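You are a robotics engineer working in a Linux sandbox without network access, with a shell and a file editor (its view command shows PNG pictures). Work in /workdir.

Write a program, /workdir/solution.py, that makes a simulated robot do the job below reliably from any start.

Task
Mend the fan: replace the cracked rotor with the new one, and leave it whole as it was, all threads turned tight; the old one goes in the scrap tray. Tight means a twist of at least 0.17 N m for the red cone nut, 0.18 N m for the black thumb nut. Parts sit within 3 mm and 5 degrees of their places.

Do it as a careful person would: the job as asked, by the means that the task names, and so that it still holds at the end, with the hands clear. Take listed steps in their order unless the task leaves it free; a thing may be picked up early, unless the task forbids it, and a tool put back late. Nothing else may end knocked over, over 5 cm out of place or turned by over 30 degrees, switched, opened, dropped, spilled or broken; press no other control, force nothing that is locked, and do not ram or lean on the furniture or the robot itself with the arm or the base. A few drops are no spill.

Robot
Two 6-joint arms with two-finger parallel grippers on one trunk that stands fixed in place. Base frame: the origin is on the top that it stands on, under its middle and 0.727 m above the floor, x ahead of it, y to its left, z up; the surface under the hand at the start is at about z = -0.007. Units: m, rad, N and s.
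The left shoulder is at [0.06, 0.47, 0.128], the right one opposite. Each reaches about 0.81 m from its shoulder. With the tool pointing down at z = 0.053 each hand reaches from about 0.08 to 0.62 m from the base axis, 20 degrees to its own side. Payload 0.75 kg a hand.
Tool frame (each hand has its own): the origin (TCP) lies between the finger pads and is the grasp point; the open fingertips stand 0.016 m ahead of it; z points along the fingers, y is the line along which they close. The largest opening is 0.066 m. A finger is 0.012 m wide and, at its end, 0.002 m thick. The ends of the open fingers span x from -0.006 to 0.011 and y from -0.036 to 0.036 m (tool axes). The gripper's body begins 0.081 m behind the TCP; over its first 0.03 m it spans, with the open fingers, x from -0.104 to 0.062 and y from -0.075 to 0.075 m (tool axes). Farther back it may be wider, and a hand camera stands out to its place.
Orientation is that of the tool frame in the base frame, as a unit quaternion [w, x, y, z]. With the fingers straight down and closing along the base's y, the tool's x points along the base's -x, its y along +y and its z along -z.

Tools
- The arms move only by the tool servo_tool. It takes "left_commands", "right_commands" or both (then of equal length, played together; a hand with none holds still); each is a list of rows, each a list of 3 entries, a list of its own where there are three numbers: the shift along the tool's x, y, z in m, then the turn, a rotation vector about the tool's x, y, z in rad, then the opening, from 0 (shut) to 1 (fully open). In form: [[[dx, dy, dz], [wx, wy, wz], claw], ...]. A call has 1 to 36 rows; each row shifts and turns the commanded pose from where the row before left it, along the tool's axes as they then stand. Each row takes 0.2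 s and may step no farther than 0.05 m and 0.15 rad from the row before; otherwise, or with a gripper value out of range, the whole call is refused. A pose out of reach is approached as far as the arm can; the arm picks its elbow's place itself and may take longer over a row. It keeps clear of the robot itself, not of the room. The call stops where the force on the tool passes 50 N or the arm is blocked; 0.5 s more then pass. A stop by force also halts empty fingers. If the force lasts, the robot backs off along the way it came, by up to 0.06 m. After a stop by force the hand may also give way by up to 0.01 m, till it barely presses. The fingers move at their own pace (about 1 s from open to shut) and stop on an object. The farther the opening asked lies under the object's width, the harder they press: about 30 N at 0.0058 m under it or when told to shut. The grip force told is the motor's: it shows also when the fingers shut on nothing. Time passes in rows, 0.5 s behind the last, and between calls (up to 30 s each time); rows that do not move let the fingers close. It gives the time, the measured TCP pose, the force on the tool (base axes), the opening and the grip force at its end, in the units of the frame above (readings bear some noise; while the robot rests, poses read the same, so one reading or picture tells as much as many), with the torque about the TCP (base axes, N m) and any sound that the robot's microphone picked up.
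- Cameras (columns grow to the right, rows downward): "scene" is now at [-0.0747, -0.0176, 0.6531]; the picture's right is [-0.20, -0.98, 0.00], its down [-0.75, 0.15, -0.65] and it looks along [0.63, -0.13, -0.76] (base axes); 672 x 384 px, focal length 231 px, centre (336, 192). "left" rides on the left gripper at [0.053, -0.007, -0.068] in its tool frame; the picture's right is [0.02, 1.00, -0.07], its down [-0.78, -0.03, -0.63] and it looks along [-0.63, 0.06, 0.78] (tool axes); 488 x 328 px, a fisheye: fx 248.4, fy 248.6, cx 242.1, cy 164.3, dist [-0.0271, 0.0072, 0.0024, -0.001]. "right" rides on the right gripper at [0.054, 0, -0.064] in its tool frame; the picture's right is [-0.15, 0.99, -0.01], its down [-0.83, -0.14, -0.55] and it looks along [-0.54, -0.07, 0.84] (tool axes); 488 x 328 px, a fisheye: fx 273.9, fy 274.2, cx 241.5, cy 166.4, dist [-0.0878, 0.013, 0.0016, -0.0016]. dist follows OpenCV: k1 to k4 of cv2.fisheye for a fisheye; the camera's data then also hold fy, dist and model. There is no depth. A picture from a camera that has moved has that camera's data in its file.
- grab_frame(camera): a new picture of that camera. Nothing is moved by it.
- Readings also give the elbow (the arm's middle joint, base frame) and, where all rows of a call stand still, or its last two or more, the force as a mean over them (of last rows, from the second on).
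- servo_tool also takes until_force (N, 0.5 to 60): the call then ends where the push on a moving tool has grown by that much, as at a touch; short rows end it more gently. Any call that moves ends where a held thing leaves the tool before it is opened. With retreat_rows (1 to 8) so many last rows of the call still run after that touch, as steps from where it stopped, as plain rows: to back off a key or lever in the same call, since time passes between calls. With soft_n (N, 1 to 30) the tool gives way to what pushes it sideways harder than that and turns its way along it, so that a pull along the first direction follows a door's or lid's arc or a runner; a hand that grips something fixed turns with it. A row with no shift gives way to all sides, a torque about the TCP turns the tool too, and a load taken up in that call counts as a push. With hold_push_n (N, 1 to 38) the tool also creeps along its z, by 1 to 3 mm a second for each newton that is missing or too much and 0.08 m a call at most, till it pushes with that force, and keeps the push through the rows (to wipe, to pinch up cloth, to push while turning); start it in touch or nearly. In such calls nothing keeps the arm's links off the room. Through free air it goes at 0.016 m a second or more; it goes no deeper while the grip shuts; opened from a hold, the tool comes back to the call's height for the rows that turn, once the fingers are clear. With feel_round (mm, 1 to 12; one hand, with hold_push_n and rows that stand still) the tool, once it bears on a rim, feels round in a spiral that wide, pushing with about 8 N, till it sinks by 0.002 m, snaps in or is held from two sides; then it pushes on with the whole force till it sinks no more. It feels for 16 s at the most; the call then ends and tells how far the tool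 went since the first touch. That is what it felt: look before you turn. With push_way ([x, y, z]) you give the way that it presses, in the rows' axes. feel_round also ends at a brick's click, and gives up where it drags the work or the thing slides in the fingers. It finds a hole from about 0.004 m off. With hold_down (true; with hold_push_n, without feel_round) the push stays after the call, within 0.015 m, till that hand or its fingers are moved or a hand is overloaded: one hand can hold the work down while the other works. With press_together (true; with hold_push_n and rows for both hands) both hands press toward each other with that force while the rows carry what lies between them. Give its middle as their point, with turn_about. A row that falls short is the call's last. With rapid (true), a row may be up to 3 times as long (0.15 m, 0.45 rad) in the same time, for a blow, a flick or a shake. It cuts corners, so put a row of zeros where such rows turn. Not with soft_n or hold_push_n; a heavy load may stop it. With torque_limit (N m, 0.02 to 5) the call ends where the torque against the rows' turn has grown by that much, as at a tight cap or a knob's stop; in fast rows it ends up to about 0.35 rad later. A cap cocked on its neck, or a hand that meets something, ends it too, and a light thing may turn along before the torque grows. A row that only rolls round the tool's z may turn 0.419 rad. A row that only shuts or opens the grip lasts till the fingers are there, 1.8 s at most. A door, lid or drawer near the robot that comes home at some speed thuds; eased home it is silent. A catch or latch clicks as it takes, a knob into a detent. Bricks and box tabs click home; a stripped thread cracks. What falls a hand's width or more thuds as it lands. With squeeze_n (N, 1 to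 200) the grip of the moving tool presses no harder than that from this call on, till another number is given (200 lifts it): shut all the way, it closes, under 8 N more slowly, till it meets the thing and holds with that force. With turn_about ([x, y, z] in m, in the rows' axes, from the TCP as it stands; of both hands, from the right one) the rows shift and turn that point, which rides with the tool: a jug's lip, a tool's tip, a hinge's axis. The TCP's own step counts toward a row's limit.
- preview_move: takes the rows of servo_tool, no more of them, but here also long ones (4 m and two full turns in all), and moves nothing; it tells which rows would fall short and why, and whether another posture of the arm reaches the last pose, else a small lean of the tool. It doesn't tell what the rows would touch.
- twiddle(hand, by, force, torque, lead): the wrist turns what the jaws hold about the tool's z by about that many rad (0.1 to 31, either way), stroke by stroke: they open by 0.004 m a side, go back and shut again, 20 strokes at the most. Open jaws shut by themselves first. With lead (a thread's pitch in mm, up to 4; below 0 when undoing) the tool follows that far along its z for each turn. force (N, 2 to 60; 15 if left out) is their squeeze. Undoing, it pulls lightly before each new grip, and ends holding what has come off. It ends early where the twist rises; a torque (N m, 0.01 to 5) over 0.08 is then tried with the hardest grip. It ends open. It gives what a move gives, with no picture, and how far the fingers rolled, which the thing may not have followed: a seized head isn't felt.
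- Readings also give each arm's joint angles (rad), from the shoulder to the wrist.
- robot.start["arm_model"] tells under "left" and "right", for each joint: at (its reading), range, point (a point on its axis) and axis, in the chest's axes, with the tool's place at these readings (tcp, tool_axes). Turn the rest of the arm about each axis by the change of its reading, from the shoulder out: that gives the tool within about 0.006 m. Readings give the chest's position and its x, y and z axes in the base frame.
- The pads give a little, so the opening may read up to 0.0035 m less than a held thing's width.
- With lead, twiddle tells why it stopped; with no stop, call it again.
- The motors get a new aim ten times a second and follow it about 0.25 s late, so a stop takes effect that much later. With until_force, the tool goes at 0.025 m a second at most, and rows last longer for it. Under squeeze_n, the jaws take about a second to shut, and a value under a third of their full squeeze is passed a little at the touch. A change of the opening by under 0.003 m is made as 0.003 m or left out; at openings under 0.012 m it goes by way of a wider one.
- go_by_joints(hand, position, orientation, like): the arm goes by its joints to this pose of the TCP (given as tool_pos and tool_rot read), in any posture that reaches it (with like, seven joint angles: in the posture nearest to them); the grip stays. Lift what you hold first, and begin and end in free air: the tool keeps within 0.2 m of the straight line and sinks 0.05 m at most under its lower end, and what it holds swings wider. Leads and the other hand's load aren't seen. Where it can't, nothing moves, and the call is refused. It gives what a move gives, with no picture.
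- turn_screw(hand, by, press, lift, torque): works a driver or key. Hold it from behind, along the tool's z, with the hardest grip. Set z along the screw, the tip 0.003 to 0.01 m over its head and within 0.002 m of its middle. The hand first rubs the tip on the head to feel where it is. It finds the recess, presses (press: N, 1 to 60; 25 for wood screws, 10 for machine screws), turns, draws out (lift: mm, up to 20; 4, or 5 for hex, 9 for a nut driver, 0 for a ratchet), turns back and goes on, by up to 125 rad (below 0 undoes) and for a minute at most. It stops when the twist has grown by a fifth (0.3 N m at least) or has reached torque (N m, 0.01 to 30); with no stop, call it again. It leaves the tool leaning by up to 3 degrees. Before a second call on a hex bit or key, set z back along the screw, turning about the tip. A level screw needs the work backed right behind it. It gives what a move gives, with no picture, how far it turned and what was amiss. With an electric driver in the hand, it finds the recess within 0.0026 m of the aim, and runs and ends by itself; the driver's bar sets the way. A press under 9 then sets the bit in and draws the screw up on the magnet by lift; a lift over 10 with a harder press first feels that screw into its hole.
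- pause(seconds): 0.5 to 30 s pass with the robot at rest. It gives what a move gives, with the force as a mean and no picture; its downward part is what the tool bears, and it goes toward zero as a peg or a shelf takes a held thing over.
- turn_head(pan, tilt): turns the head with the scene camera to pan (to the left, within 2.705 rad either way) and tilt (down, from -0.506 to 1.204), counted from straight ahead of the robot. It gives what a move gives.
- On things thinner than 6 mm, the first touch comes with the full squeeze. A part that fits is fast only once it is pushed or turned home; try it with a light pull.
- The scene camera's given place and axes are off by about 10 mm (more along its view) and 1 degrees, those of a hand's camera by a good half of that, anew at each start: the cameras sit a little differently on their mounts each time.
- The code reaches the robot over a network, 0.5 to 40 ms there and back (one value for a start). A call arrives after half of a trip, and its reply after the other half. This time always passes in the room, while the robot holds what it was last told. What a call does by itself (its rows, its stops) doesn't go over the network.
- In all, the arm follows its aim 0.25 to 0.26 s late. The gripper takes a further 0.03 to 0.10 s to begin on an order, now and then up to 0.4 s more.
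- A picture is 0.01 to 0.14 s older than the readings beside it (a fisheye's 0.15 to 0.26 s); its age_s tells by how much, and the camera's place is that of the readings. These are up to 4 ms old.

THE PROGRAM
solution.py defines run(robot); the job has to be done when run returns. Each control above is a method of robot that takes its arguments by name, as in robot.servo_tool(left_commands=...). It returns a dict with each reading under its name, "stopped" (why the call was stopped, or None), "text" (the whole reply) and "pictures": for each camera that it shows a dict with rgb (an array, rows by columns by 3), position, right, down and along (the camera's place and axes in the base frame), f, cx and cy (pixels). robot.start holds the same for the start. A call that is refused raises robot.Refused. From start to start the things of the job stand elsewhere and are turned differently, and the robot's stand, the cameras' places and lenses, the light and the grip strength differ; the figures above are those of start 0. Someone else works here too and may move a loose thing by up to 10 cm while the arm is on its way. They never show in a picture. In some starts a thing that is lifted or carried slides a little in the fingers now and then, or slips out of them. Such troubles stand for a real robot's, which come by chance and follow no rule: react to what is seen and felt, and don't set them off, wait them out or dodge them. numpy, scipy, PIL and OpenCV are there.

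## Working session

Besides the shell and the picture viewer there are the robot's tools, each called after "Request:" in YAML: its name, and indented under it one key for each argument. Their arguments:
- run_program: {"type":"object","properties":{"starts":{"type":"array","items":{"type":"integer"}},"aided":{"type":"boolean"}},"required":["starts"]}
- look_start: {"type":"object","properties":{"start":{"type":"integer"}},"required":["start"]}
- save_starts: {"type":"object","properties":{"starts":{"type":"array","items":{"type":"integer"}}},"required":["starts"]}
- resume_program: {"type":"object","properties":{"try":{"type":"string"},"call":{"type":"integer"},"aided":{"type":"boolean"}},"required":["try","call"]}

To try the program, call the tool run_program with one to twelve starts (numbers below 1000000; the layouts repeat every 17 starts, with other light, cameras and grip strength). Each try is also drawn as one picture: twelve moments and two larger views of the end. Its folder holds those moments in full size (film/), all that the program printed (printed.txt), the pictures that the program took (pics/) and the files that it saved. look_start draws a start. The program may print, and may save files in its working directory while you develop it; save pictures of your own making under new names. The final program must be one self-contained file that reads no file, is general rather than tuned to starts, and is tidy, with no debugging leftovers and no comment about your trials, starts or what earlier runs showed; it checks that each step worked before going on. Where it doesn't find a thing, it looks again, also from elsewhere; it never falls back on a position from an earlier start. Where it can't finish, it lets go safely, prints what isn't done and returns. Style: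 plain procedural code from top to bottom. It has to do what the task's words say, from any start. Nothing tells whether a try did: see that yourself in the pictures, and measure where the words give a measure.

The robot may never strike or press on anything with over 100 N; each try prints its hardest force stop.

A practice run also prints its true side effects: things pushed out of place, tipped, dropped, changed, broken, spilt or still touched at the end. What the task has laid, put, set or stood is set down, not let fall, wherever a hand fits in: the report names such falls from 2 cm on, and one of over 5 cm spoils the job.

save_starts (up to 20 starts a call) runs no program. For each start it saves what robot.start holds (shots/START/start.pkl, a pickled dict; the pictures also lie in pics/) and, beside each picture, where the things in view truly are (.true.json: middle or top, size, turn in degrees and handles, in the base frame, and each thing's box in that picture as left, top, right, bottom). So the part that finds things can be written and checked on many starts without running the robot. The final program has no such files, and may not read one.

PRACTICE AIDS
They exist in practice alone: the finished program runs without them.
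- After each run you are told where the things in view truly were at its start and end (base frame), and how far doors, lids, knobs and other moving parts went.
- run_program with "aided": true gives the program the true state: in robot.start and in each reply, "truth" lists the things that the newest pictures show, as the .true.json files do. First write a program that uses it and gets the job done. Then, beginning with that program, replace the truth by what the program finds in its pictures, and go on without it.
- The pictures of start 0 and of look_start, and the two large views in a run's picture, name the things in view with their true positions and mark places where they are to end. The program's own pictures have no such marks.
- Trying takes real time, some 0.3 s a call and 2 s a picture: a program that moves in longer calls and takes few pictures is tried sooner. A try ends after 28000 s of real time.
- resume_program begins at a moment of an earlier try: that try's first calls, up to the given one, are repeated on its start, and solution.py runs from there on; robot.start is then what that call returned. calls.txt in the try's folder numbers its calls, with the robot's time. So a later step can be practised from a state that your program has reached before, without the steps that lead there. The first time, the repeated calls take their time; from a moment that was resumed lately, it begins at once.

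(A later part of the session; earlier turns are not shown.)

View /workdir/pics/a.png

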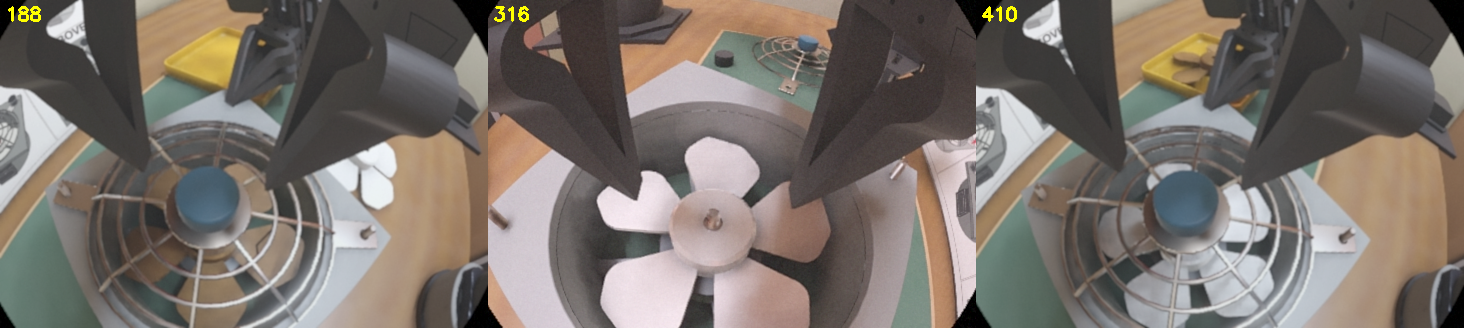

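```bash
cd /workdir/dev && ls && cat mk.sh && cat p1_core.py
```

```text
an1.py
an10.py
an11.py
an12.py
an13.py
an2.py
an3.py
an4.py
an5.py
an6.py
an7.py
an8.py
an9.py
base0.py
d.sh
dbg.py
ed.py
fing.pkl
fits.py
lg.py
lib.py
mate.py
mk.sh
old
p1_core.py
p2_cal.py
p3_see.py
p4_handle.py
p5_job.py
show.py
t1.py
t_b.py
t_c2.py
t_c3.py
t_col.py
t_e.py
t_r.py
t_re.py
t_scene.py
t_tr.py
tr.py
views.pkl
vis0.py
x1.py
x10.py
x2.py
x3.py
x4.py
x5.py
x6.py
x7.py
x8.py
x9.py
zoom.py
#!/bin/bash
# mk.sh main.py LAST [run call]
cd /workdir/dev; { cat p[1-5]_*.py $1 dbg.py; echo "LAST = $2"; if [ -n "$3" ]; then echo "FROM = ('$3', $4)"; else echo "FROM = None"; fi; } > ../solution.py; python3 -m py_compile ../solution.py
"""Replace the cracked rotor of the fan.

The arms' readings are some degrees off, so both arms are first calibrated against the fan's
plate and the board's outline. All places are then kept in that calibrated frame, whose z is
the axis of the fan.
"""
import cv2
import numpy as np
from scipy import ndimage
from scipy.spatial.transform import Rotation

HANDS = ("left", "right")
SIDE = {"left": 1, "right": -1}
JOINTS = [0, 1, 3, 4, 5, 6]
UP = np.array([0.0, 0.0, 1.0])
DOWN = np.diag([-1.0, 1.0, -1.0])
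MAX_WIDTH = 0.066
TIP, FINGER_MIDDLE = 0.016, 0.003

# How far the aim of each joint lies from its reading: at rest, and either way before it moves.
SAG = np.array([0, -20, -7, 0, -1, 0]) / 1000
PLAY = np.array([5, 14, 6, 1.5, 2, 6]) / 1000

# Outline of one finger as its hand's camera sees it, from the pad's face (tool axes).
FINGER = np.array([[-31, 8, -66], [-18.1, 4.6, -30], [-1.6, 0, 15.8], [8.2, 0, 15.8],
                   [8.2, 2, 15.8], [17.05, 21.1, -28], [18.5, 24, -35], [25, 26, -42],
                   [35, 30, -50], [29, 60, -66], [-31, 60, -66]]) / 1000

# The fan's measures at size 1; its size is measured at each start.
PLATE_HALF, PLATE_HEIGHT = 0.095, 0.069
STUD_OUT, EAR, KNOB_TOP = 0.106, 0.004, 0.040
BOARD_THICKNESS, TRAY_FLOOR = 0.009, 0.004

# For each part: its radius; its width and the fingertips' height where it is gripped; its seat's
# height over the plate; how far above the seat it meets its pin, and where it leaves the thread;
# how many like sides it has; a ring (radius, height) on its top, and log(red / blue) there.
THUMB_NUTS, ROTORS = ("near thumb nut", "far thumb nut"), ("old rotor", "new rotor")
THUMB_NUT = dict(radius=0.013, width=0.0237, tips=0.003, seat=EAR, entry=0.012, thread=0.006,
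                 sides=0, top=(0.007, 0.016), warmth=(-0.5, 0.6))
ROTOR = dict(radius=0.071, width=0.0405, tips=0.0135, seat=-0.0375, entry=0.0355, thread=0.0,
             sides=5, top=(0.014, 0.024))
PARTS = {
    "near thumb nut": THUMB_NUT,
    "far thumb nut": THUMB_NUT,
    "cone nut": dict(radius=0.016, width=0.0287, tips=0.003, seat=-0.0138, entry=0.012, thread=0.006,
                     sides=0, top=(0.008, 0.02), warmth=(0.25, 9)),
    "guard": dict(radius=0.117, width=0.0305, tips=0.0265, seat=0.0, entry=0.016, thread=0.0,
                  sides=2, top=(0.009, 0.04), warmth=(-9, -0.03)),
    "old rotor": dict(ROTOR, warmth=(0.2, 9)),
    "new rotor": dict(ROTOR, warmth=(-0.3, 0.45)),
    "hub": dict(width=0.046, tips=0.015),
    "tray": dict(radius=0.085, sides=4, top=(0.07, 0.012), warmth=(0.4, 9)),
    "fan": dict(radius=0.134, sides=4, top=(0.09, PLATE_HEIGHT), warmth=(-0.3, 0.35)),
    "whole fan": dict(sides=4, top=(0.006, PLATE_HEIGHT + 0.04), warmth=(-9, -0.15)),
}
ASIDE = {"near thumb nut": (-0.12, 0.17, 0), "far thumb nut": (-0.12, 0.23, 0),
         "guard": (0.045, 0.28, 0), "cone nut": (-0.1, 0.37, 0)}
WORK_YAW = np.radians(-25)
TIGHT, WRIST_FRICTION = 0.22, 0.1
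STROKE = 5.6
LEAD = 0.001 * STROKE / (2 * np.pi)

# Layout of the calibration vector. An arm has 6 joint offsets, 3 sags, the shift and turn of
# its foot and those of its camera. The fan has x, y, z, yaw and size; the board has x, y, yaw
# and two half sides; the scene camera has a shift and a turn.
ARM = {"left": slice(0, 21), "right": slice(21, 42)}
FAN, BOARD, HEAD = slice(42, 47), slice(47, 52), slice(52, 58)
ARM_SPREAD = [0.02, 0.01, 0.01, 0.06, 0.04, 0.06] + [0.01] * 3 + [0.003] * 3 + [0.004] * 3 \
    + [0.0004] * 3 + [0.002] * 3
SPREAD = np.array(ARM_SPREAD * 2 + [0.03, 0.03, 0.01, 0.1, 0.06] + [0.03, 0.03, 0.1, 0.03, 0.03]
                  + [0.012] * 3 + [0.02] * 3)

robot = None
state = {}


class Trouble(Exception):
    """A step could not be done."""


# ---------------------------------------------------------------- geometry

def rot(vector):
    return cv2.Rodrigues(np.asarray(vector, float))[0]


def rot_vector(matrix):
    skew = (matrix - matrix.T)[[2, 0, 1], [1, 2, 0]] / 2
    if np.trace(matrix) > 2.9999:
        return skew
    return cv2.Rodrigues(matrix)[0].ravel()


def spin(angle):
    return rot(UP * angle)


def heading(angle):
    return np.array([np.cos(angle), np.sin(angle), 0.0])


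def bearing(vector):
    return np.arctan2(vector[1], vector[0])


def wrap(angle, period=2 * np.pi):
    return (angle + period / 2) % period - period / 2


def length(vector):
    return np.linalg.norm(vector, axis=-1)


def attitude(yaw, lean=0.0):
    """Fingers down, the camera looking toward yaw, the fingertips leaning that way."""
    return spin(yaw) @ rot([0, -lean, 0]) @ DOWN


def squared_up(axes):
    u, _, v = np.linalg.svd(np.array(axes, float).T)
    return u @ v


# ---------------------------------------------------------------- the arms' kinematics

def read_pose(hand, q):
    """The tool's pose as the robot would read it at these joint angles, and its Jacobian."""
    model = state["model"][hand]
    turn, shift, axes, points = np.eye(3), state["chest"], [], []
    for angle, j in zip(q, JOINTS):
        axis = np.array(model["axis"][j])
        axis, point = axis / length(axis), np.array(model["point"][j])
        axes.append(turn @ axis)
        points.append(turn @ point + shift)
        step = rot(axis * (angle - model["at"][j]))
        shift = shift + turn @ (point - step @ point)
        turn = turn @ step
    place = turn @ model["tcp"] + shift
    jacobian = np.hstack([np.cross(axes, place - np.array(points)), axes]).T
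    return place, turn @ squared_up(model["tool_axes"]), jacobian


def shoulder(hand):
    return state["chest"] + state["model"][hand]["point"][1]


def true_pose(hand, q, cal=None):
    """Where the tool really is at these joint readings."""
    arm = (state["cal"] if cal is None else cal)[ARM[hand]]
    real = q + arm[:6]
    real[[1, 2, 4]] -= arm[6:9] * read_pose(hand, q)[2][2, [1, 2, 4]]
    place, turn, jacobian = read_pose(hand, real)
    foot, tilt = shoulder(hand), rot(arm[12:15])
    return tilt @ (place - foot) + foot + arm[9:12], tilt @ turn, jacobian


def joints(hand):
    return np.array(state["reading"][hand + "_joint angles"])[JOINTS]


def tool(hand):
    """The tool's real pose now."""
    q = joints(hand)
    place, turn, _ = true_pose(hand, q)
    return place + state["reading"][hand + "_tool_pos"] - read_pose(hand, q)[0], turn


def solve_joints(hand, place, turn, pose=true_pose, q=None):
    """Joint readings that give this pose, or None."""
    if q is None:
        out = bearing(place - shoulder(hand))
        roll = wrap(bearing(-turn[:, 0]) - out)
        q = np.array([-SIDE[hand] * out, 0.3, 1.2, 0.0, 1.6, SIDE[hand] * roll])
    for _ in range(30):
        at, axes, jacobian = pose(hand, q)
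        miss = np.r_[place - at, rot_vector(turn @ axes.T)]
        if np.abs(miss).max() < 2e-5:
            return q
        step = np.linalg.solve(jacobian.T @ jacobian + 1e-6 * np.eye(6), jacobian.T @ miss)
        q = q + step * min(1.0, 0.3 / np.abs(step).max())
    return None


def reaches(hand, place, turn, elbow=0.55):
    """Whether the arm takes this pose with its elbow still bent and its joints off their stops."""
    q = solve_joints(hand, place, turn)
    limits = np.array(state["model"][hand]["range"])[JOINTS]
    return q is not None and q[2] > elbow and np.all((q > limits[:, 0] + 0.06) & (q < limits[:, 1] - 0.06))


def within_reach(hand, place, turn):
    """The place, drawn toward the shoulder as far as the arm needs it."""
    inward = -heading(bearing(place - shoulder(hand)))
    for back in np.arange(0.0, 0.4, 0.01):
        if reaches(hand, place + inward * back, turn):
            return place + inward * back
    raise Trouble("a pose is out of the %s arm's reach" % hand)


def outward(hand, place):
    return bearing(place - shoulder(hand))


# ---------------------------------------------------------------- moving

def servo(hand, rows, **options):
    """Play rows of (shift, turn) at the hand's present opening, and keep track of the arm's aim."""
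    at, axes = state["aim"][hand]
    for shift, turn in rows:
        at, axes = at + axes @ shift, axes @ rot(turn)
    state["aim"][hand] = at, axes
    rows = [[[float(v) for v in shift], [float(v) for v in turn], state["claw"][hand]] for shift, turn in rows]
    for first in range(0, len(rows), 36):
        state["reading"] = robot.servo_tool(**{hand + "_commands": rows[first:first + 36]}, **options)
        if state["reading"]["stopped"]:
            state["aim"][hand] = read_pose(hand, joints(hand))[:2]
            break
    return state["reading"]


def still(count):
    return [(np.zeros(3), np.zeros(3))] * count


def drive(hand, path, **options):
    """Lead the arm's aim through these joint angles."""
    at, axes = state["aim"][hand]
    rows = []
    for q in path:
        goal, goal_axes, _ = read_pose(hand, q)
        shift, turn = goal - at, rot_vector(axes.T @ goal_axes)
        count = int(max(length(shift) / 0.049, length(turn) / 0.148)) + 1
        rows += [((axes @ rot(turn * i / count)).T @ shift / count, turn / count) for i in range(count)]
        at, axes = goal, goal_axes
    return servo(hand, rows, **options)


def lag(hand, q, way=0.0):
    """How far the aim must lie ahead of joints that move this way (-1 to 1); reach loads the shoulder."""
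    behind, ahead = state["lag"][hand] * [1, 2 * abs(read_pose(hand, q)[2][2, 1]), 1, 1, 1, 1]
    return (ahead + behind) / 2 + (ahead - behind) / 2 * way


def follow(hand, path, rest=0, learn=0.6):
    """Take the joints along a path, leading them by their lag, and leave them unstrained."""
    ways = np.tanh(np.diff([joints(hand)] + path, axis=0) / 0.0007)
    aims = [q + lag(hand, q, way) for q, way in zip(path, ways)]
    reading = drive(hand, aims + [aims[-1]] + [path[-1] + lag(hand, path[-1])] * (1 + rest))
    if reading["stopped"]:
        raise Trouble("the %s arm was stopped: %s" % (hand, reading["stopped"]))
    short = np.clip(path[-1] - joints(hand), -PLAY - 0.003, PLAY + 0.003)
    behind, ahead = state["lag"][hand] + learn * short * (0.7 + 0.3 * np.outer([-1, 1], ways[-1]))
    state["lag"][hand] = (ahead + behind) / 2 + np.outer([-1, 1], np.clip((ahead - behind) / 2, PLAY / 2, PLAY * 2))
    FOLLOW(hand, path, ways, aims)


def move(hand, place, turn, step=0.025, **options):
    """Go straight to a pose; the wrist rolls the way round that its joint allows."""
    at, axes = tool(hand)
    yaws = [outward(hand, p) + wrap(bearing(-r[:, 0]) - outward(hand, p)) for p, r in ((at, axes), (place, turn))]
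    swing = yaws[1] - yaws[0]
    tilt = rot_vector(axes.T @ spin(-swing) @ turn)
    count = int(max(length(place - at) / step, (abs(swing) + length(tilt)) / 0.135)) + 1
    path = [joints(hand)]
    for t in np.arange(1, count + 1) / count:
        path.append(solve_joints(hand, at + (place - at) * t, spin(swing * t) @ axes @ rot(tilt * t), q=path[-1]))
        if path[-1] is None:
            raise Trouble("a move is out of the %s arm's reach" % hand)
    follow(hand, path[1:], **options)


def swing_to(hand, q):
    """Go to these joint angles through free air, which also sets the arm's aim anew."""
    if q is None:
        raise Trouble("a pose is out of the %s arm's reach" % hand)
    at, axes, _ = read_pose(hand, q + lag(hand, q))
    state["reading"] = robot.go_by_joints(hand=hand, position=at.tolist(), like=np.insert(q, 2, 0.0).tolist(),
                                          orientation=np.roll(Rotation.from_matrix(axes).as_quat(), 1).tolist())
    state["aim"][hand] = at, axes


def reset_aim(hand):
    """Strokes and stops make the arm's aim drift from the one kept here; start afresh."""
    state["lag"][hand] = state["lag"][hand] - state["lag"][hand].mean(0) + SAG
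    try:
        swing_to(hand, joints(hand))
    except robot.Refused as refusal:
        DBG("refused", refusal)
        state["aim"][hand] = read_pose(hand, joints(hand) + lag(hand, joints(hand)))[:2]


def settle(hand, place, turn, within=0.0006, height=0.002):
    """Work off what is left of the way; sideways with the wrist alone, whose joints stick the least."""
    for attempt in range(7):
        (at, axes), q = tool(hand), joints(hand)
        miss = np.r_[place - at, rot_vector(turn @ axes.T)]
        jacobian = read_pose(hand, q)[2]
        if attempt < 3 and (abs(miss[2]) > height or length(miss[:2]) > 0.005):
            q += np.linalg.solve(jacobian, miss)
        elif length(miss[:2]) > within or abs(miss[5]) > 15 * within:
            q[3:] += np.linalg.solve(jacobian[[0, 1, 5], 3:], miss[[0, 1, 5]]) * 0.8
        else:
            break
        follow(hand, [q])
    DBG("settle", attempt, MM(tool(hand)[0] - place), MM(rot_vector(turn @ tool(hand)[1].T)))


def lower(hand, place, turn, **tolerances):
    """Come down on a place from above."""
    if tool(hand)[0][2] > place[2] + 0.016:
        move(hand, place + UP * 0.01, turn, step=0.01)
    move(hand, place, turn, step=0.005)
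    settle(hand, place, turn, **tolerances)


def roll(angle, advance=0.0, step=0.41):
    count = int(abs(angle) / step) + 1
    return [(UP * advance / count, UP * angle / count)] * count


def twist(hand):
    """The torque against a clockwise turn."""
    return state["reading"][hand + "_ft_torque"][2]


def width(hand):
    return state["reading"][hand + "_gripper_width"]


def set_jaws(hand, opening, then=()):
    state["claw"][hand] = float(np.clip(opening / MAX_WIDTH, 0.0, 1.0))
    servo(hand, still(1) + list(then))
    return width(hand)


# ---------------------------------------------------------------- cameras

def project(view, points):
    """Pixels of points given in the camera's axes."""
    off = np.hypot(points[..., 0], points[..., 1]) + 1e-12
    if "dist" in view:
        angle = np.arctan2(off, points[..., 2])
        gain = angle * np.polyval(np.r_[view["dist"][::-1], 1.0], angle ** 2) / off
    else:
        gain = 1 / np.maximum(points[..., 2], 1e-3)
    return np.stack([view["cx"] + view["f"] * gain * points[..., 0],
                     view["cy"] + view.get("fy", view["f"]) * gain * points[..., 1]], -1)


def sample(image, pixels):
    pixels = pixels.astype(np.float32)
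    return cv2.remap(image, pixels[..., 0], pixels[..., 1], cv2.INTER_LINEAR)


def given_pose(picture):
    return np.array(picture["position"]), squared_up([picture[k] for k in ("right", "down", "along")])


def shifted(pose, change):
    return pose[0] + change[:3], rot(change[3:]) @ pose[1]


def camera(view, cal=None):
    """The real place and axes of the camera that took a view."""
    cal, name = state["cal"] if cal is None else cal, view["name"]
    if name == "scene":
        return shifted(given_pose(view), cal[HEAD])
    place, turn, _ = true_pose(name, view["joints"], cal)
    seat, axes = shifted(state["mount"][name], cal[ARM[name]][15:])
    return place + turn @ seat, turn @ axes


def pixels_of(view, points):
    place, axes = camera(view)
    return project(view, (points - place) @ axes)


def take_view(name, mask_fingers=True):
    """A new picture, with the pixels that neither the lens's rim nor the fingers cover."""
    view = dict(robot.grab_frame(camera=name)["pictures"][name], name=name)
    view["image"] = view["rgb"].astype(np.float32)
    clear = np.zeros(view["rgb"].shape[:2], np.uint8)
    clear[1:-1, 1:-1] = 1
    if name != "scene":
        place, axes = given_pose(view)
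        seat, seat_axes = state["given_mount"][name]
        turn = axes @ seat_axes.T
        q = solve_joints(name, place - turn @ seat, turn, read_pose, joints(name))
        view["joints"], view["width"] = joints(name) if q is None else q, width(name)
        rows, columns = np.indices(clear.shape)
        clear[np.hypot(columns - view["cx"], rows - view["cy"]) > 0.54 * clear.shape[1]] = 0
        seat, seat_axes = state["mount"][name]
        finger = np.vstack([np.linspace(a, b, 8) for a, b in zip(FINGER, np.roll(FINGER, -1, 0))])
        for side in (1, -1) if mask_fingers else ():
            points = (finger + [0, view["width"] / 2, 0]) * [1, side, 1]
            cv2.fillPoly(clear, [project(view, (points - seat) @ seat_axes).round().astype(np.int32)], 0)
    view["clear"] = cv2.erode(clear, np.ones((7, 7), np.uint8)).astype(np.float32)
    return view


# ---------------------------------------------------------------- fitting outlines to pictures
# An outline is an array with a row for each point: its place, the way the edge runs there, how
# the colour rises across the edge to its right (zeros: any change), and whether it is in sight.

ANY = (0.0, 0.0, 0.0)


def edge_points(points, ways, colour=ANY, seen=True):
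    count = len(points)
    return np.column_stack([points, np.broadcast_to(ways, (count, 3)),
                            np.broadcast_to(colour, (count, 3)), np.broadcast_to(seen, count)])


def line(a, b, count, colour=ANY, seen=True, inset=0.04):
    a, b = np.asarray(a, float), np.asarray(b, float)
    points = a + (b - a) * np.linspace(inset, 1 - inset, count)[:, None]
    return edge_points(points, (b - a) / length(b - a), colour, seen)


def circle(radius, z, count, colour=ANY):
    angle = np.arange(count) * 2 * np.pi / count
    return edge_points(np.column_stack([radius * np.cos(angle), radius * np.sin(angle), np.full(count, z)]),
                       np.column_stack([-np.sin(angle), np.cos(angle), np.zeros(count)]), colour)


def placed(outline, place, turn):
    return np.column_stack([outline[:, :3] @ turn.T + place, outline[:, 3:6] @ turn.T, outline[:, 6:]])


def seen_from(outline, pose):
    return placed(outline, -pose[0] @ pose[1], pose[1].T)


def trace(view, outline):
    """Pixels of an outline in the camera's axes, their normals, and which of them are in sight."""
    pixels = project(view, outline[:, :3])
    way = project(view, outline[:, :3] + 1e-4 * outline[:, 3:6]) - pixels
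    way /= length(way)[:, None] + 1e-12
    seen = (outline[:, 9] > 0) & (outline[:, 2] > 0.01) & (sample(view["clear"], pixels[None])[0] > 0.99)
    return pixels, way[:, ::-1] * [-1, 1], seen


def seek_edges(view, outline, radius):
    """For each point of the outline, the strongest fitting edge within so many pixels."""
    pixels, normal, seen = trace(view, outline)
    steps = np.arange(-radius - 3, radius + 3.1, 0.25)
    across = pixels[:, None] + normal[:, None] * steps[:, None]
    along = normal[:, None, ::-1] * [1, -1]
    profile = sum(sample(view["image"], across + along * k) for k in (-1.5, -0.5, 0.5, 1.5)) / 4
    slope = ndimage.gaussian_filter1d(profile, 3, axis=1, order=1) * 4
    colour = outline[:, None, 6:9]
    strength = np.where(colour.any(2), (slope * colour).sum(2), length(slope))
    strength *= (np.abs(steps) <= radius) * (sample(view["clear"], across) > 0.5)
    best = (strength * (1 - 0.4 * (steps / radius) ** 2 * (radius > 3))).argmax(1)
    found = seen & (strength.max(1) > 2.0) & (np.abs(steps[best]) < radius)
    return pixels + normal * steps[best, None], normal, found, seen


def fit_outline(views, outline_of, start, covariance, radii, prior=None):
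    """Fit the numbers that outline_of(view, numbers) depends on to the views' edges.

    Returns them, their covariance, and for each view a mark for each point: 1 where it lies on
    an edge, 0 where it doesn't, nan where it is out of sight.
    """
    count = len(start)
    slack = np.tile([0.0002] * 3 + [0.0008] * 3, len(views))
    values = np.r_[start, np.zeros(len(slack))]
    prior = np.r_[start if prior is None else prior, np.zeros(len(slack))]
    known = np.diag(np.r_[np.zeros(count), slack ** -2])
    known[:count, :count] = np.linalg.inv(covariance)

    def outline_at(view, numbers):
        return placed(outline_of(view, numbers[:count]), numbers[-6:-3], rot(numbers[-3:]))

    tolerances = {}
    for radius in radii:
        terms, step = [], np.zeros(len(values))
        for i, view in enumerate(views):
            index = np.r_[0:count, count + 6 * i:count + 6 * i + 6]
            outline = outline_at(view, values[index])
            edges, normal, found, seen = seek_edges(view, outline, radius)
            tolerances[i] = np.maximum(0.9, 0.0005 * view["f"] / length(outline[:, :3]))
            misses = np.array([((project(view, outline_at(view, values[index] + nudge)[:, :3]) - edges)
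                                * normal).sum(1) for nudge in 1e-6 * np.eye(count + 7, count + 6)])
            terms.append((index, misses[-1], (misses[:-1] - misses[-1]).T * 1e6, found, seen))
        for _ in range(6):
            information, pull = known.copy(), known @ (prior - values)
            for index, miss, slope, found, _ in terms:
                weight = found / ((0.3 * radius) ** 2 + 2 * (miss + slope @ step[index]) ** 2)
                information[np.ix_(index, index)] += (slope.T * weight) @ slope
                pull[index] -= (slope.T * weight) @ miss
            step = np.linalg.solve(information, pull)
        values = values + step
    marks = [np.where(seen, found & (np.abs(miss + slope @ step[index]) < tolerances[i]), np.nan)
             for i, (index, miss, slope, found, seen) in enumerate(terms)]
    return values[:count], np.linalg.inv(information)[:count, :count], marks


def share(marks, least=8):
    """The share of the points in sight that lie on edges."""
    return np.nansum(marks) / max(np.isfinite(marks).sum(), least)
```

```bash
cd /workdir/dev && cat p2_cal.py p3_see.py
```

```text
# ---------------------------------------------------------------- calibration

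PLATE_POINTS = 160


def finger_outline(view, change):
    brighter = (0.58, 0.58, 0.58)
    lines = []
    for side in (1, -1):
        corners = (FINGER + [0, view["width"] / 2, 0]) * [1, side, 1]
        for first, count, inset in ((1, 20, 0.05), (2, 10, 0.2), (4, 20, 0.08)):
            a, b = corners[[first, first + 1]][::-side]
            lines.append(line(a, b, count, brighter, inset=inset))
    return seen_from(np.vstack(lines), shifted(state["given_mount"][view["name"]], change))


def fit_mount(views):
    """How the camera's seat differs from its data, from the fingers' outline."""
    covariance = np.diag(np.array([0.006] * 3 + [0.007] * 3) ** 2)
    rough = [dict(view, image=60 * np.log(np.clip(view["image"], 35, 110))) for view in views]
    best = (0.0, None)
    for start in np.vstack([np.zeros(6), 0.007 * np.eye(6)[:3], -0.007 * np.eye(6)[:3]]):
        change = fit_outline(rough, finger_outline, start, covariance, (30, 20, 12, 6), np.zeros(6))[0]
        change, _, marks = fit_outline(views, finger_outline, change, covariance, (4, 2, 2), np.zeros(6))
        best = max(best, (share(np.hstack(marks)), change), key=lambda fit: fit[0])
        if best[0] > 0.9:
            break
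    return best


def calibrate_mount(hand):
    for yaw in (0.0, 0.5, -0.5):
        views = []
        move(hand, rest_place(hand) - 0.05 * UP, attitude(yaw))
        for opening in (0.02, MAX_WIDTH):
            set_jaws(hand, opening)
            servo(hand, still(2))
            views.append(take_view(hand, mask_fingers=False))
        quality, change = fit_mount(views)
        DBG("mount", hand, quality, change * 1e3)
        if quality > 0.8:
            state["mount"][hand] = shifted(state["given_mount"][hand], change)
            return
    raise Trouble("the %s camera doesn't show its fingers clearly" % hand)


def fan_centre():
    """The middle of the plate's top face."""
    return state["cal"][FAN][:3].copy()


def fan_yaw():
    return state["cal"][FAN][3]


def size():
    return state["cal"][FAN][4]


def board_height():
    return fan_centre()[2] - PLATE_HEIGHT * size()


def seat(name):
    """The pose that a part has on the whole fan; its x points to the far stud."""
    turn = spin(fan_yaw() + np.pi / 4)
    out = {"near thumb nut": -STUD_OUT, "far thumb nut": STUD_OUT}.get(name, 0.0)
    return fan_centre() + turn @ [out, 0.0, PARTS[name]["seat"]] * size(), turn


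def inside_board(points):
    """How far inside the board's green face these points lie."""
    board = state["cal"][BOARD]
    return (board[3:] - np.abs((points[..., :2] - board[:2]) @ spin(board[2])[:2, :2])).min(-1)


def ground(points):
    """The height of the board or the table under these points."""
    return board_height() - BOARD_THICKNESS * size() * (inside_board(points) < -0.008)


def behind_fan(eye, points, fan):
    """Which of these low points the fan's plate or duct hides from the eye."""
    hidden = np.zeros(points.shape[:-1], bool)
    for depth, half, norm in ((0.0, 0.101, np.inf), (0.035, 0.09, 2), (0.065, 0.09, 2)):
        part = (fan[2] - depth * fan[4] - eye[2]) / (points[..., 2] - eye[2])
        crossing = (eye + (points - eye) * part[..., None] - fan[:3]) @ spin(fan[3])
        hidden |= (np.linalg.norm(crossing[..., :2], norm, -1) < half * fan[4]) & (part > 0) & (part < 1)
    return hidden


def bench_outline(view, cal):
    """The edges of the fan's plate, then those of the board's green face."""
    pose, fan, board = camera(view, cal), cal[FAN], cal[BOARD]
    square = np.array([[1.0, -1, 0], [1, 1, 0], [-1, 1, 0], [-1, -1, 0], [1, -1, 0]])
    plate = square * PLATE_HALF * fan[4] @ spin(fan[3]).T + fan[:3]
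    green = square * [board[3], board[4], 0] @ spin(board[2]).T + [*board[:2], fan[2] - PLATE_HEIGHT * fan[4]]
    lines = [line(a, b, PLATE_POINTS // 4, seen=(pose[0] - a) @ (a + b - 2 * fan[:3]) < 0)
             for a, b in zip(plate, plate[1:])]
    rim = np.vstack([line(a, b, count, (1.0, -0.5, 0.0)) for a, b, count in zip(green, green[1:], (70, 30, 70, 30))])
    rim[:, 9] = ~behind_fan(pose[0], rim[:, :3], fan)
    return seen_from(np.vstack(lines + [rim]), pose)


def blue_blob(view, near, within):
    """The middle of the guard's blue knob in a view, or None."""
    image = cv2.GaussianBlur(view["image"], (0, 0), 1.0) + 10
    blueness = np.minimum(np.log(image[..., 2] / image[..., 0]), 3 * np.log(image[..., 2] / image[..., 1]))
    rows, columns = np.indices(blueness.shape)
    blueness *= (np.hypot(columns - near[0], rows - near[1]) < within) * view["clear"]
    smooth = cv2.GaussianBlur(blueness, (0, 0), 2.0)
    peak = np.unravel_index(smooth.argmax(), smooth.shape)
    labels = ndimage.label(blueness > 0.65 * smooth[peak])[0]
    if smooth[peak] < 0.2 or not labels[peak]:
        return None
    return np.array(ndimage.center_of_mass(labels == labels[peak])[::-1])


def knob_pixel(view, cal):
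    place, axes = camera(view, cal)
    return project(view, (cal[FAN][:3] + UP * (KNOB_TOP - 0.006) * cal[FAN][4] - place) @ axes)


def fit_knob(views, cal, covariance):
    """A first calibration that brings the knob to where the views show it."""
    sights = [(view, blue_blob(view, knob_pixel(view, cal), 90)) for view in views]
    sights = [(view, blob) for view, blob in sights if blob is not None]
    known, start = np.linalg.inv(covariance), cal
    for scale in (30, 15, 8, 4, 3) if sights else ():
        misses = np.array([np.hstack([knob_pixel(view, cal + nudge) - blob for view, blob in sights])
                           for nudge in 1e-6 * np.eye(len(cal) + 1, len(cal))])
        miss, slope = misses[-1], (misses[:-1] - misses[-1]).T * 1e6
        weight = 1 / (4 + 4 * (miss / scale) ** 2)
        cal = cal + np.linalg.solve(known + (slope.T * weight) @ slope,
                                    known @ (start - cal) - (slope.T * weight) @ miss)
    return cal


def calibrate_arm(hand):
    """Look at the fan from several sides and fit the arm's errors to what is seen."""
    views = []
    for looks in (((0.0, 0.15, 0.0), (0.9, 0.10, 0.0), (0.3, 0.09, 0.25), (-0.9, 0.14, 0.0), (-1.6, 0.10, 0.0)),
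                  ((-0.4, 0.16, 0.1), (0.5, 0.15, 0.0), (1.4, 0.12, 0.0))):
        for swing, height, lean in looks:
            over = within_reach(hand, fan_centre() + UP * height, attitude(outward(hand, fan_centre())))
            swing *= SIDE[hand] * np.interp(length((over - fan_centre())[:2]), (0.03, 0.12), (1.0, 0.35))
            yaw = outward(hand, fan_centre()) + swing
            turn = attitude(yaw, lean)
            place = fan_centre() + UP * height - heading(yaw) * (0.015 + lean * height)
            move(hand, within_reach(hand, place, turn), turn, rest=3)
            views.append(take_view(hand))
        cal = fit_knob(views, state["cal"], state["covariance"])
        cal, covariance, marks = fit_outline(views, bench_outline, cal, state["covariance"],
                                             (16, 12, 8, 5, 3, 2, 2), state["cal"])
        DBG("arm", hand, [(round(share(m[:PLATE_POINTS]), 2), round(share(m[PLATE_POINTS:]), 2)) for m in marks], np.degrees(cal[ARM[hand]][:6]), cal[FAN], np.sqrt(np.diag(covariance))[FAN])
        if share(np.hstack([mark[:PLATE_POINTS] for mark in marks])) > 0.65:
            state["cal"], state["covariance"] = cal, covariance
            return views
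    raise Trouble("the %s camera doesn't find the fan's outline" % hand)


# ---------------------------------------------------------------- seeing the parts
# A part's pose is the middle of its underside and its axes.

EAR_POINTS = 72


def drum(eye, radius, low, high, count=36):
    """The outline of an upright cylinder as seen from the eye."""
    rims = [circle(radius, low, count), circle(radius, high, count)]
    for rim, faces_eye in zip(rims, (eye[2] < low, eye[2] > high)):
        rim[:, 9] = faces_eye | (((eye - rim[:, :3])[:, :2] * rim[:, :2]).sum(1) > 0)
    half = np.arccos(min(1.0, radius / (length(eye[:2]) + 1e-9)))
    flanks = [heading(bearing(eye) + side * half) * radius for side in (1, -1)]
    return np.vstack(rims + [line(at + UP * low, at + UP * high, 4, seen=half > 0.3, inset=0.2) for at in flanks])


def chain(corners, count, inset=0.15):
    return np.vstack([line(a, b, count, inset=inset) for a, b in zip(corners, corners[1:])])


def all_round(outline, times):
    return np.vstack([placed(outline, 0.0, spin(i * 2 * np.pi / times)) for i in range(times)])


def shape_outline(name, eye):
    """A part's outline at size 1, in its own axes."""
    if name in THUMB_NUTS:
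        return drum(eye, 0.0125, 0.0, 0.0158)
    if name == "cone nut":
        return np.vstack([drum(eye, 0.0152, 0.0, 0.0133), circle(0.005, 0.0226, 12)])
    if name in ROTORS:
        half = np.array([[24, 12, 11.3], [47.7, 24.8, 13.9], [57.3, 22.5, 13.4], [69.4, 11.8, 11.2]])
        blade = np.vstack([half, half[::-1] * [1, -1, -1] + [0, 0, 17.6]]) / 1000
        return np.vstack([all_round(chain(blade, 3, 0.22), 5), circle(0.0211, 0.0219, 30), circle(0.0042, 0.0243, 16)])
    if name == "guard":
        ear = chain(np.array([[90, 9.8, 4], [116.3, 9.8, 4], [116.3, -9.8, 4], [90, -9.8, 4]]) / 1000, 8)
        hole = placed(circle(0.0038, EAR, 12), [STUD_OUT, 0, 0], np.eye(3))
        return np.vstack([all_round(np.vstack([ear, hole]), 2), drum(eye, 0.0155, 0.0236, 0.0388, 24),
                          circle(0.0234, 0.0236, 24)])
    if name == "tray":
        return all_round(line([0.08, -0.066, 0.0215], [0.08, 0.066, 0.0215], 20), 4)
    plate = all_round(line([PLATE_HALF, -PLATE_HALF, PLATE_HEIGHT], [PLATE_HALF, PLATE_HALF, PLATE_HEIGHT], 20), 4)
    return np.vstack([plate, circle(0.077, PLATE_HEIGHT, 24)])


def part_outline(view, name, pose):
    place, turn = pose
    return placed(shape_outline(name, (camera(view)[0] - place) @ turn / size()), place, turn * size())


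def fit_part(view, name, pose, spread, radii, axes=np.eye(3)):
    """A part's pose and how well it fits, given the spread of its shift and turn along these axes."""
    def outline_of(view, change):
        return seen_from(part_outline(view, name, shifted(pose, change)), camera(view))

    root = np.kron(np.eye(2), axes) * spread * [1, 1, 1, 1, 1, 1 if PARTS[name]["sides"] else 0.01]
    change, _, marks = fit_outline([view], outline_of, np.zeros(6), root @ root.T, radii)
    FIT([view], name, outline_of, change, marks)
    ears = share(marks[0][:EAR_POINTS], 48) if name == "guard" else 1.0
    return shifted(pose, change), min(share(marks[0], 24), ears)


def edge_grain(view, blur):
    """At each pixel, the doubled angle of the edge there, as a vector of length 0 to 1."""
    down, right = np.gradient(cv2.GaussianBlur(view["image"], (0, 0), blur), axis=(0, 1))
    grain = np.dstack([(down ** 2 - right ** 2).sum(2), (-2 * right * down).sum(2)])
    return grain * (view["clear"] / ((right ** 2 + down ** 2).sum(2) + float(5 / blur) ** 2))[..., None]


def edge_support(view, grain, outline, shifts):
    """For each shift of an outline, how well the picture's edges run along it (up to 1)."""
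    place, axes = camera(view)
    outline = outline[outline[:, 9] > 0]
    points = (outline[:, :3] + shifts[:, None] - place) @ axes
    pixels = project(view, points)
    way = project(view, points + 1e-4 * outline[:, 3:6] @ axes) - pixels
    double, found = 2 * np.arctan2(way[..., 1], way[..., 0]), sample(grain, pixels)
    total = (found[..., 0] * np.cos(double) + found[..., 1] * np.sin(double)).sum(1)
    hidden = len(outline) - sample(view["clear"], pixels).sum(1)
    return (total + 0.08 * hidden) / (len(outline) - 0.6 * hidden)


def grid(span, step):
    steps = np.arange(-int(span / step), int(span / step) + 1) * step
    return np.stack(np.meshgrid(steps, steps, [0.0]), -1).reshape(-1, 3)


def colours_at(view, points):
    """The logarithms of red, green and blue at these points, and which of them are in sight."""
    pixels = pixels_of(view, points)
    return np.log(sample(cv2.blur(view["image"], (3, 3)), pixels) + 10), sample(view["clear"], pixels) > 0.5


def likely_shifts(view, name, pose, shifts):
    """Those shifts that put a part where nothing else is, and its top on its own colour."""
    if name in state["loose"]:
        shifts[:, 2] = ground(pose[0] + shifts) - pose[0][2]
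        shifts = shifts[length((pose[0] + shifts - fan_centre())[:, :2]) > 0.09]
    part = PARTS[name]
    spots = placed(circle(*part["top"], 8), pose[0], pose[1] * size())[:, :3]
    colours, seen = colours_at(view, spots + shifts[:, None])
    warmth, green = colours[..., 0] - colours[..., 2], colours[..., 1] - colours[..., [0, 2]].max(-1)
    fits = (warmth > part["warmth"][0]) & (warmth < part["warmth"][1]) & (green < 0.08)
    return shifts[(fits & seen).sum(1) > 0.55 * seen.sum(1)]


def search(view, name, pose, span, swing=np.pi):
    """The pose near this one where the picture looks most like the part, or None."""
    pixel = length(pose[0] - camera(view)[0]) / view["f"]
    step = max(0.001, 1.5 * pixel, span / 60)
    shifts, best = grid(span, step), (0.3, None)
    if span > 0.05:
        shifts, best = likely_shifts(view, name, pose, shifts), (0.38, None)
    grain = edge_grain(view, max(1.2, 0.55 * step / pixel))
    sides, turn_step = PARTS[name]["sides"], 1.5 * step / 0.1
    count = int(min(swing, np.pi / sides) / turn_step) + 1 if sides else 0
    for yaw in np.arange(-count, count + 1) * turn_step if len(shifts) else ():
        turn = pose[1] @ spin(yaw)
        support = edge_support(view, grain, part_outline(view, name, (pose[0], turn))[::2], shifts)
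        if support.max() > best[0]:
            best = support.max(), (pose[0] + shifts[support.argmax()], turn)
    DBG("search", name, len(shifts), best[0], best[1] and MM(best[1][0] - pose[0]))
    return best[1]


def find_part(view, name, pose, span, swing=np.pi, height=0.002, tilt=0.01, least=0.5):
    """The part's measured pose, or None where the view doesn't show it near this pose."""
    pose = search(view, name, pose, span, swing)
    if pose is None:
        return None
    pose, quality = fit_part(view, name, pose, (0.003, 0.003, height, tilt, tilt, 0.04),
                             (12, 8, 5, 3, 2) if tilt > 0.03 else (5, 3, 2))
    return pose if quality > least else None


def find_board(view):
    """The middle, yaw and half sides of the board's green face, or None."""
    points = grid(0.52, 0.004) + [0.3, 0, 0]
    side = round(len(points) ** 0.5)
    colours, seen = colours_at(view, points.reshape(side, side, 3))
    greenness = np.where(seen & (colours[..., 1] > colours[..., 2] - 0.2), colours[..., 1] - colours[..., 0], -1.0)
    green = np.abs(greenness - np.sort(greenness.ravel())[-4000]) < 0.08
    labels = ndimage.label(ndimage.binary_opening(green, iterations=2))[0].ravel()
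    green = (labels > 0) & (np.bincount(labels)[labels] > 200)
    if green.sum() < 3000:
        return None
    (x, y), sides, angle = cv2.minAreaRect(points[green, :2].astype(np.float32))
    return x, y, wrap(np.radians(angle), np.pi / 2), min(sides) / 2, max(sides) / 2


def find_bench(view):
    """Place the board and the fan roughly from a view of the scene camera."""
    board = find_board(view)
    if board is None:
        return False
    fits = []
    for scale in (0.95, 1.0, 1.06):
        state["cal"][BOARD], state["cal"][FAN] = board, (0, 0, 0, 0, scale)
        pose = search(view, "whole fan", (np.array([*board[:2], 0.003]), np.eye(3)), 0.3)
        if pose is not None:
            state["cal"][FAN] = *(pose[0] + UP * PLATE_HEIGHT * scale), bearing(pose[1][:, 0]), scale
            cal, covariance, marks = fit_outline([view], bench_outline, state["cal"], np.diag(SPREAD ** 2), (4, 3, 2, 2))
            fits.append((share(marks[0][:PLATE_POINTS], 40), cal, covariance))
    quality, cal, covariance = max(fits, key=lambda fit: fit[0], default=(0, None, None))
    DBG("bench", [round(fit[0], 2) for fit in fits])
    if quality < 0.5:
        return False
    state["cal"], state["covariance"] = cal, covariance + np.diag((0.15 * SPREAD) ** 2)
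    return True
```

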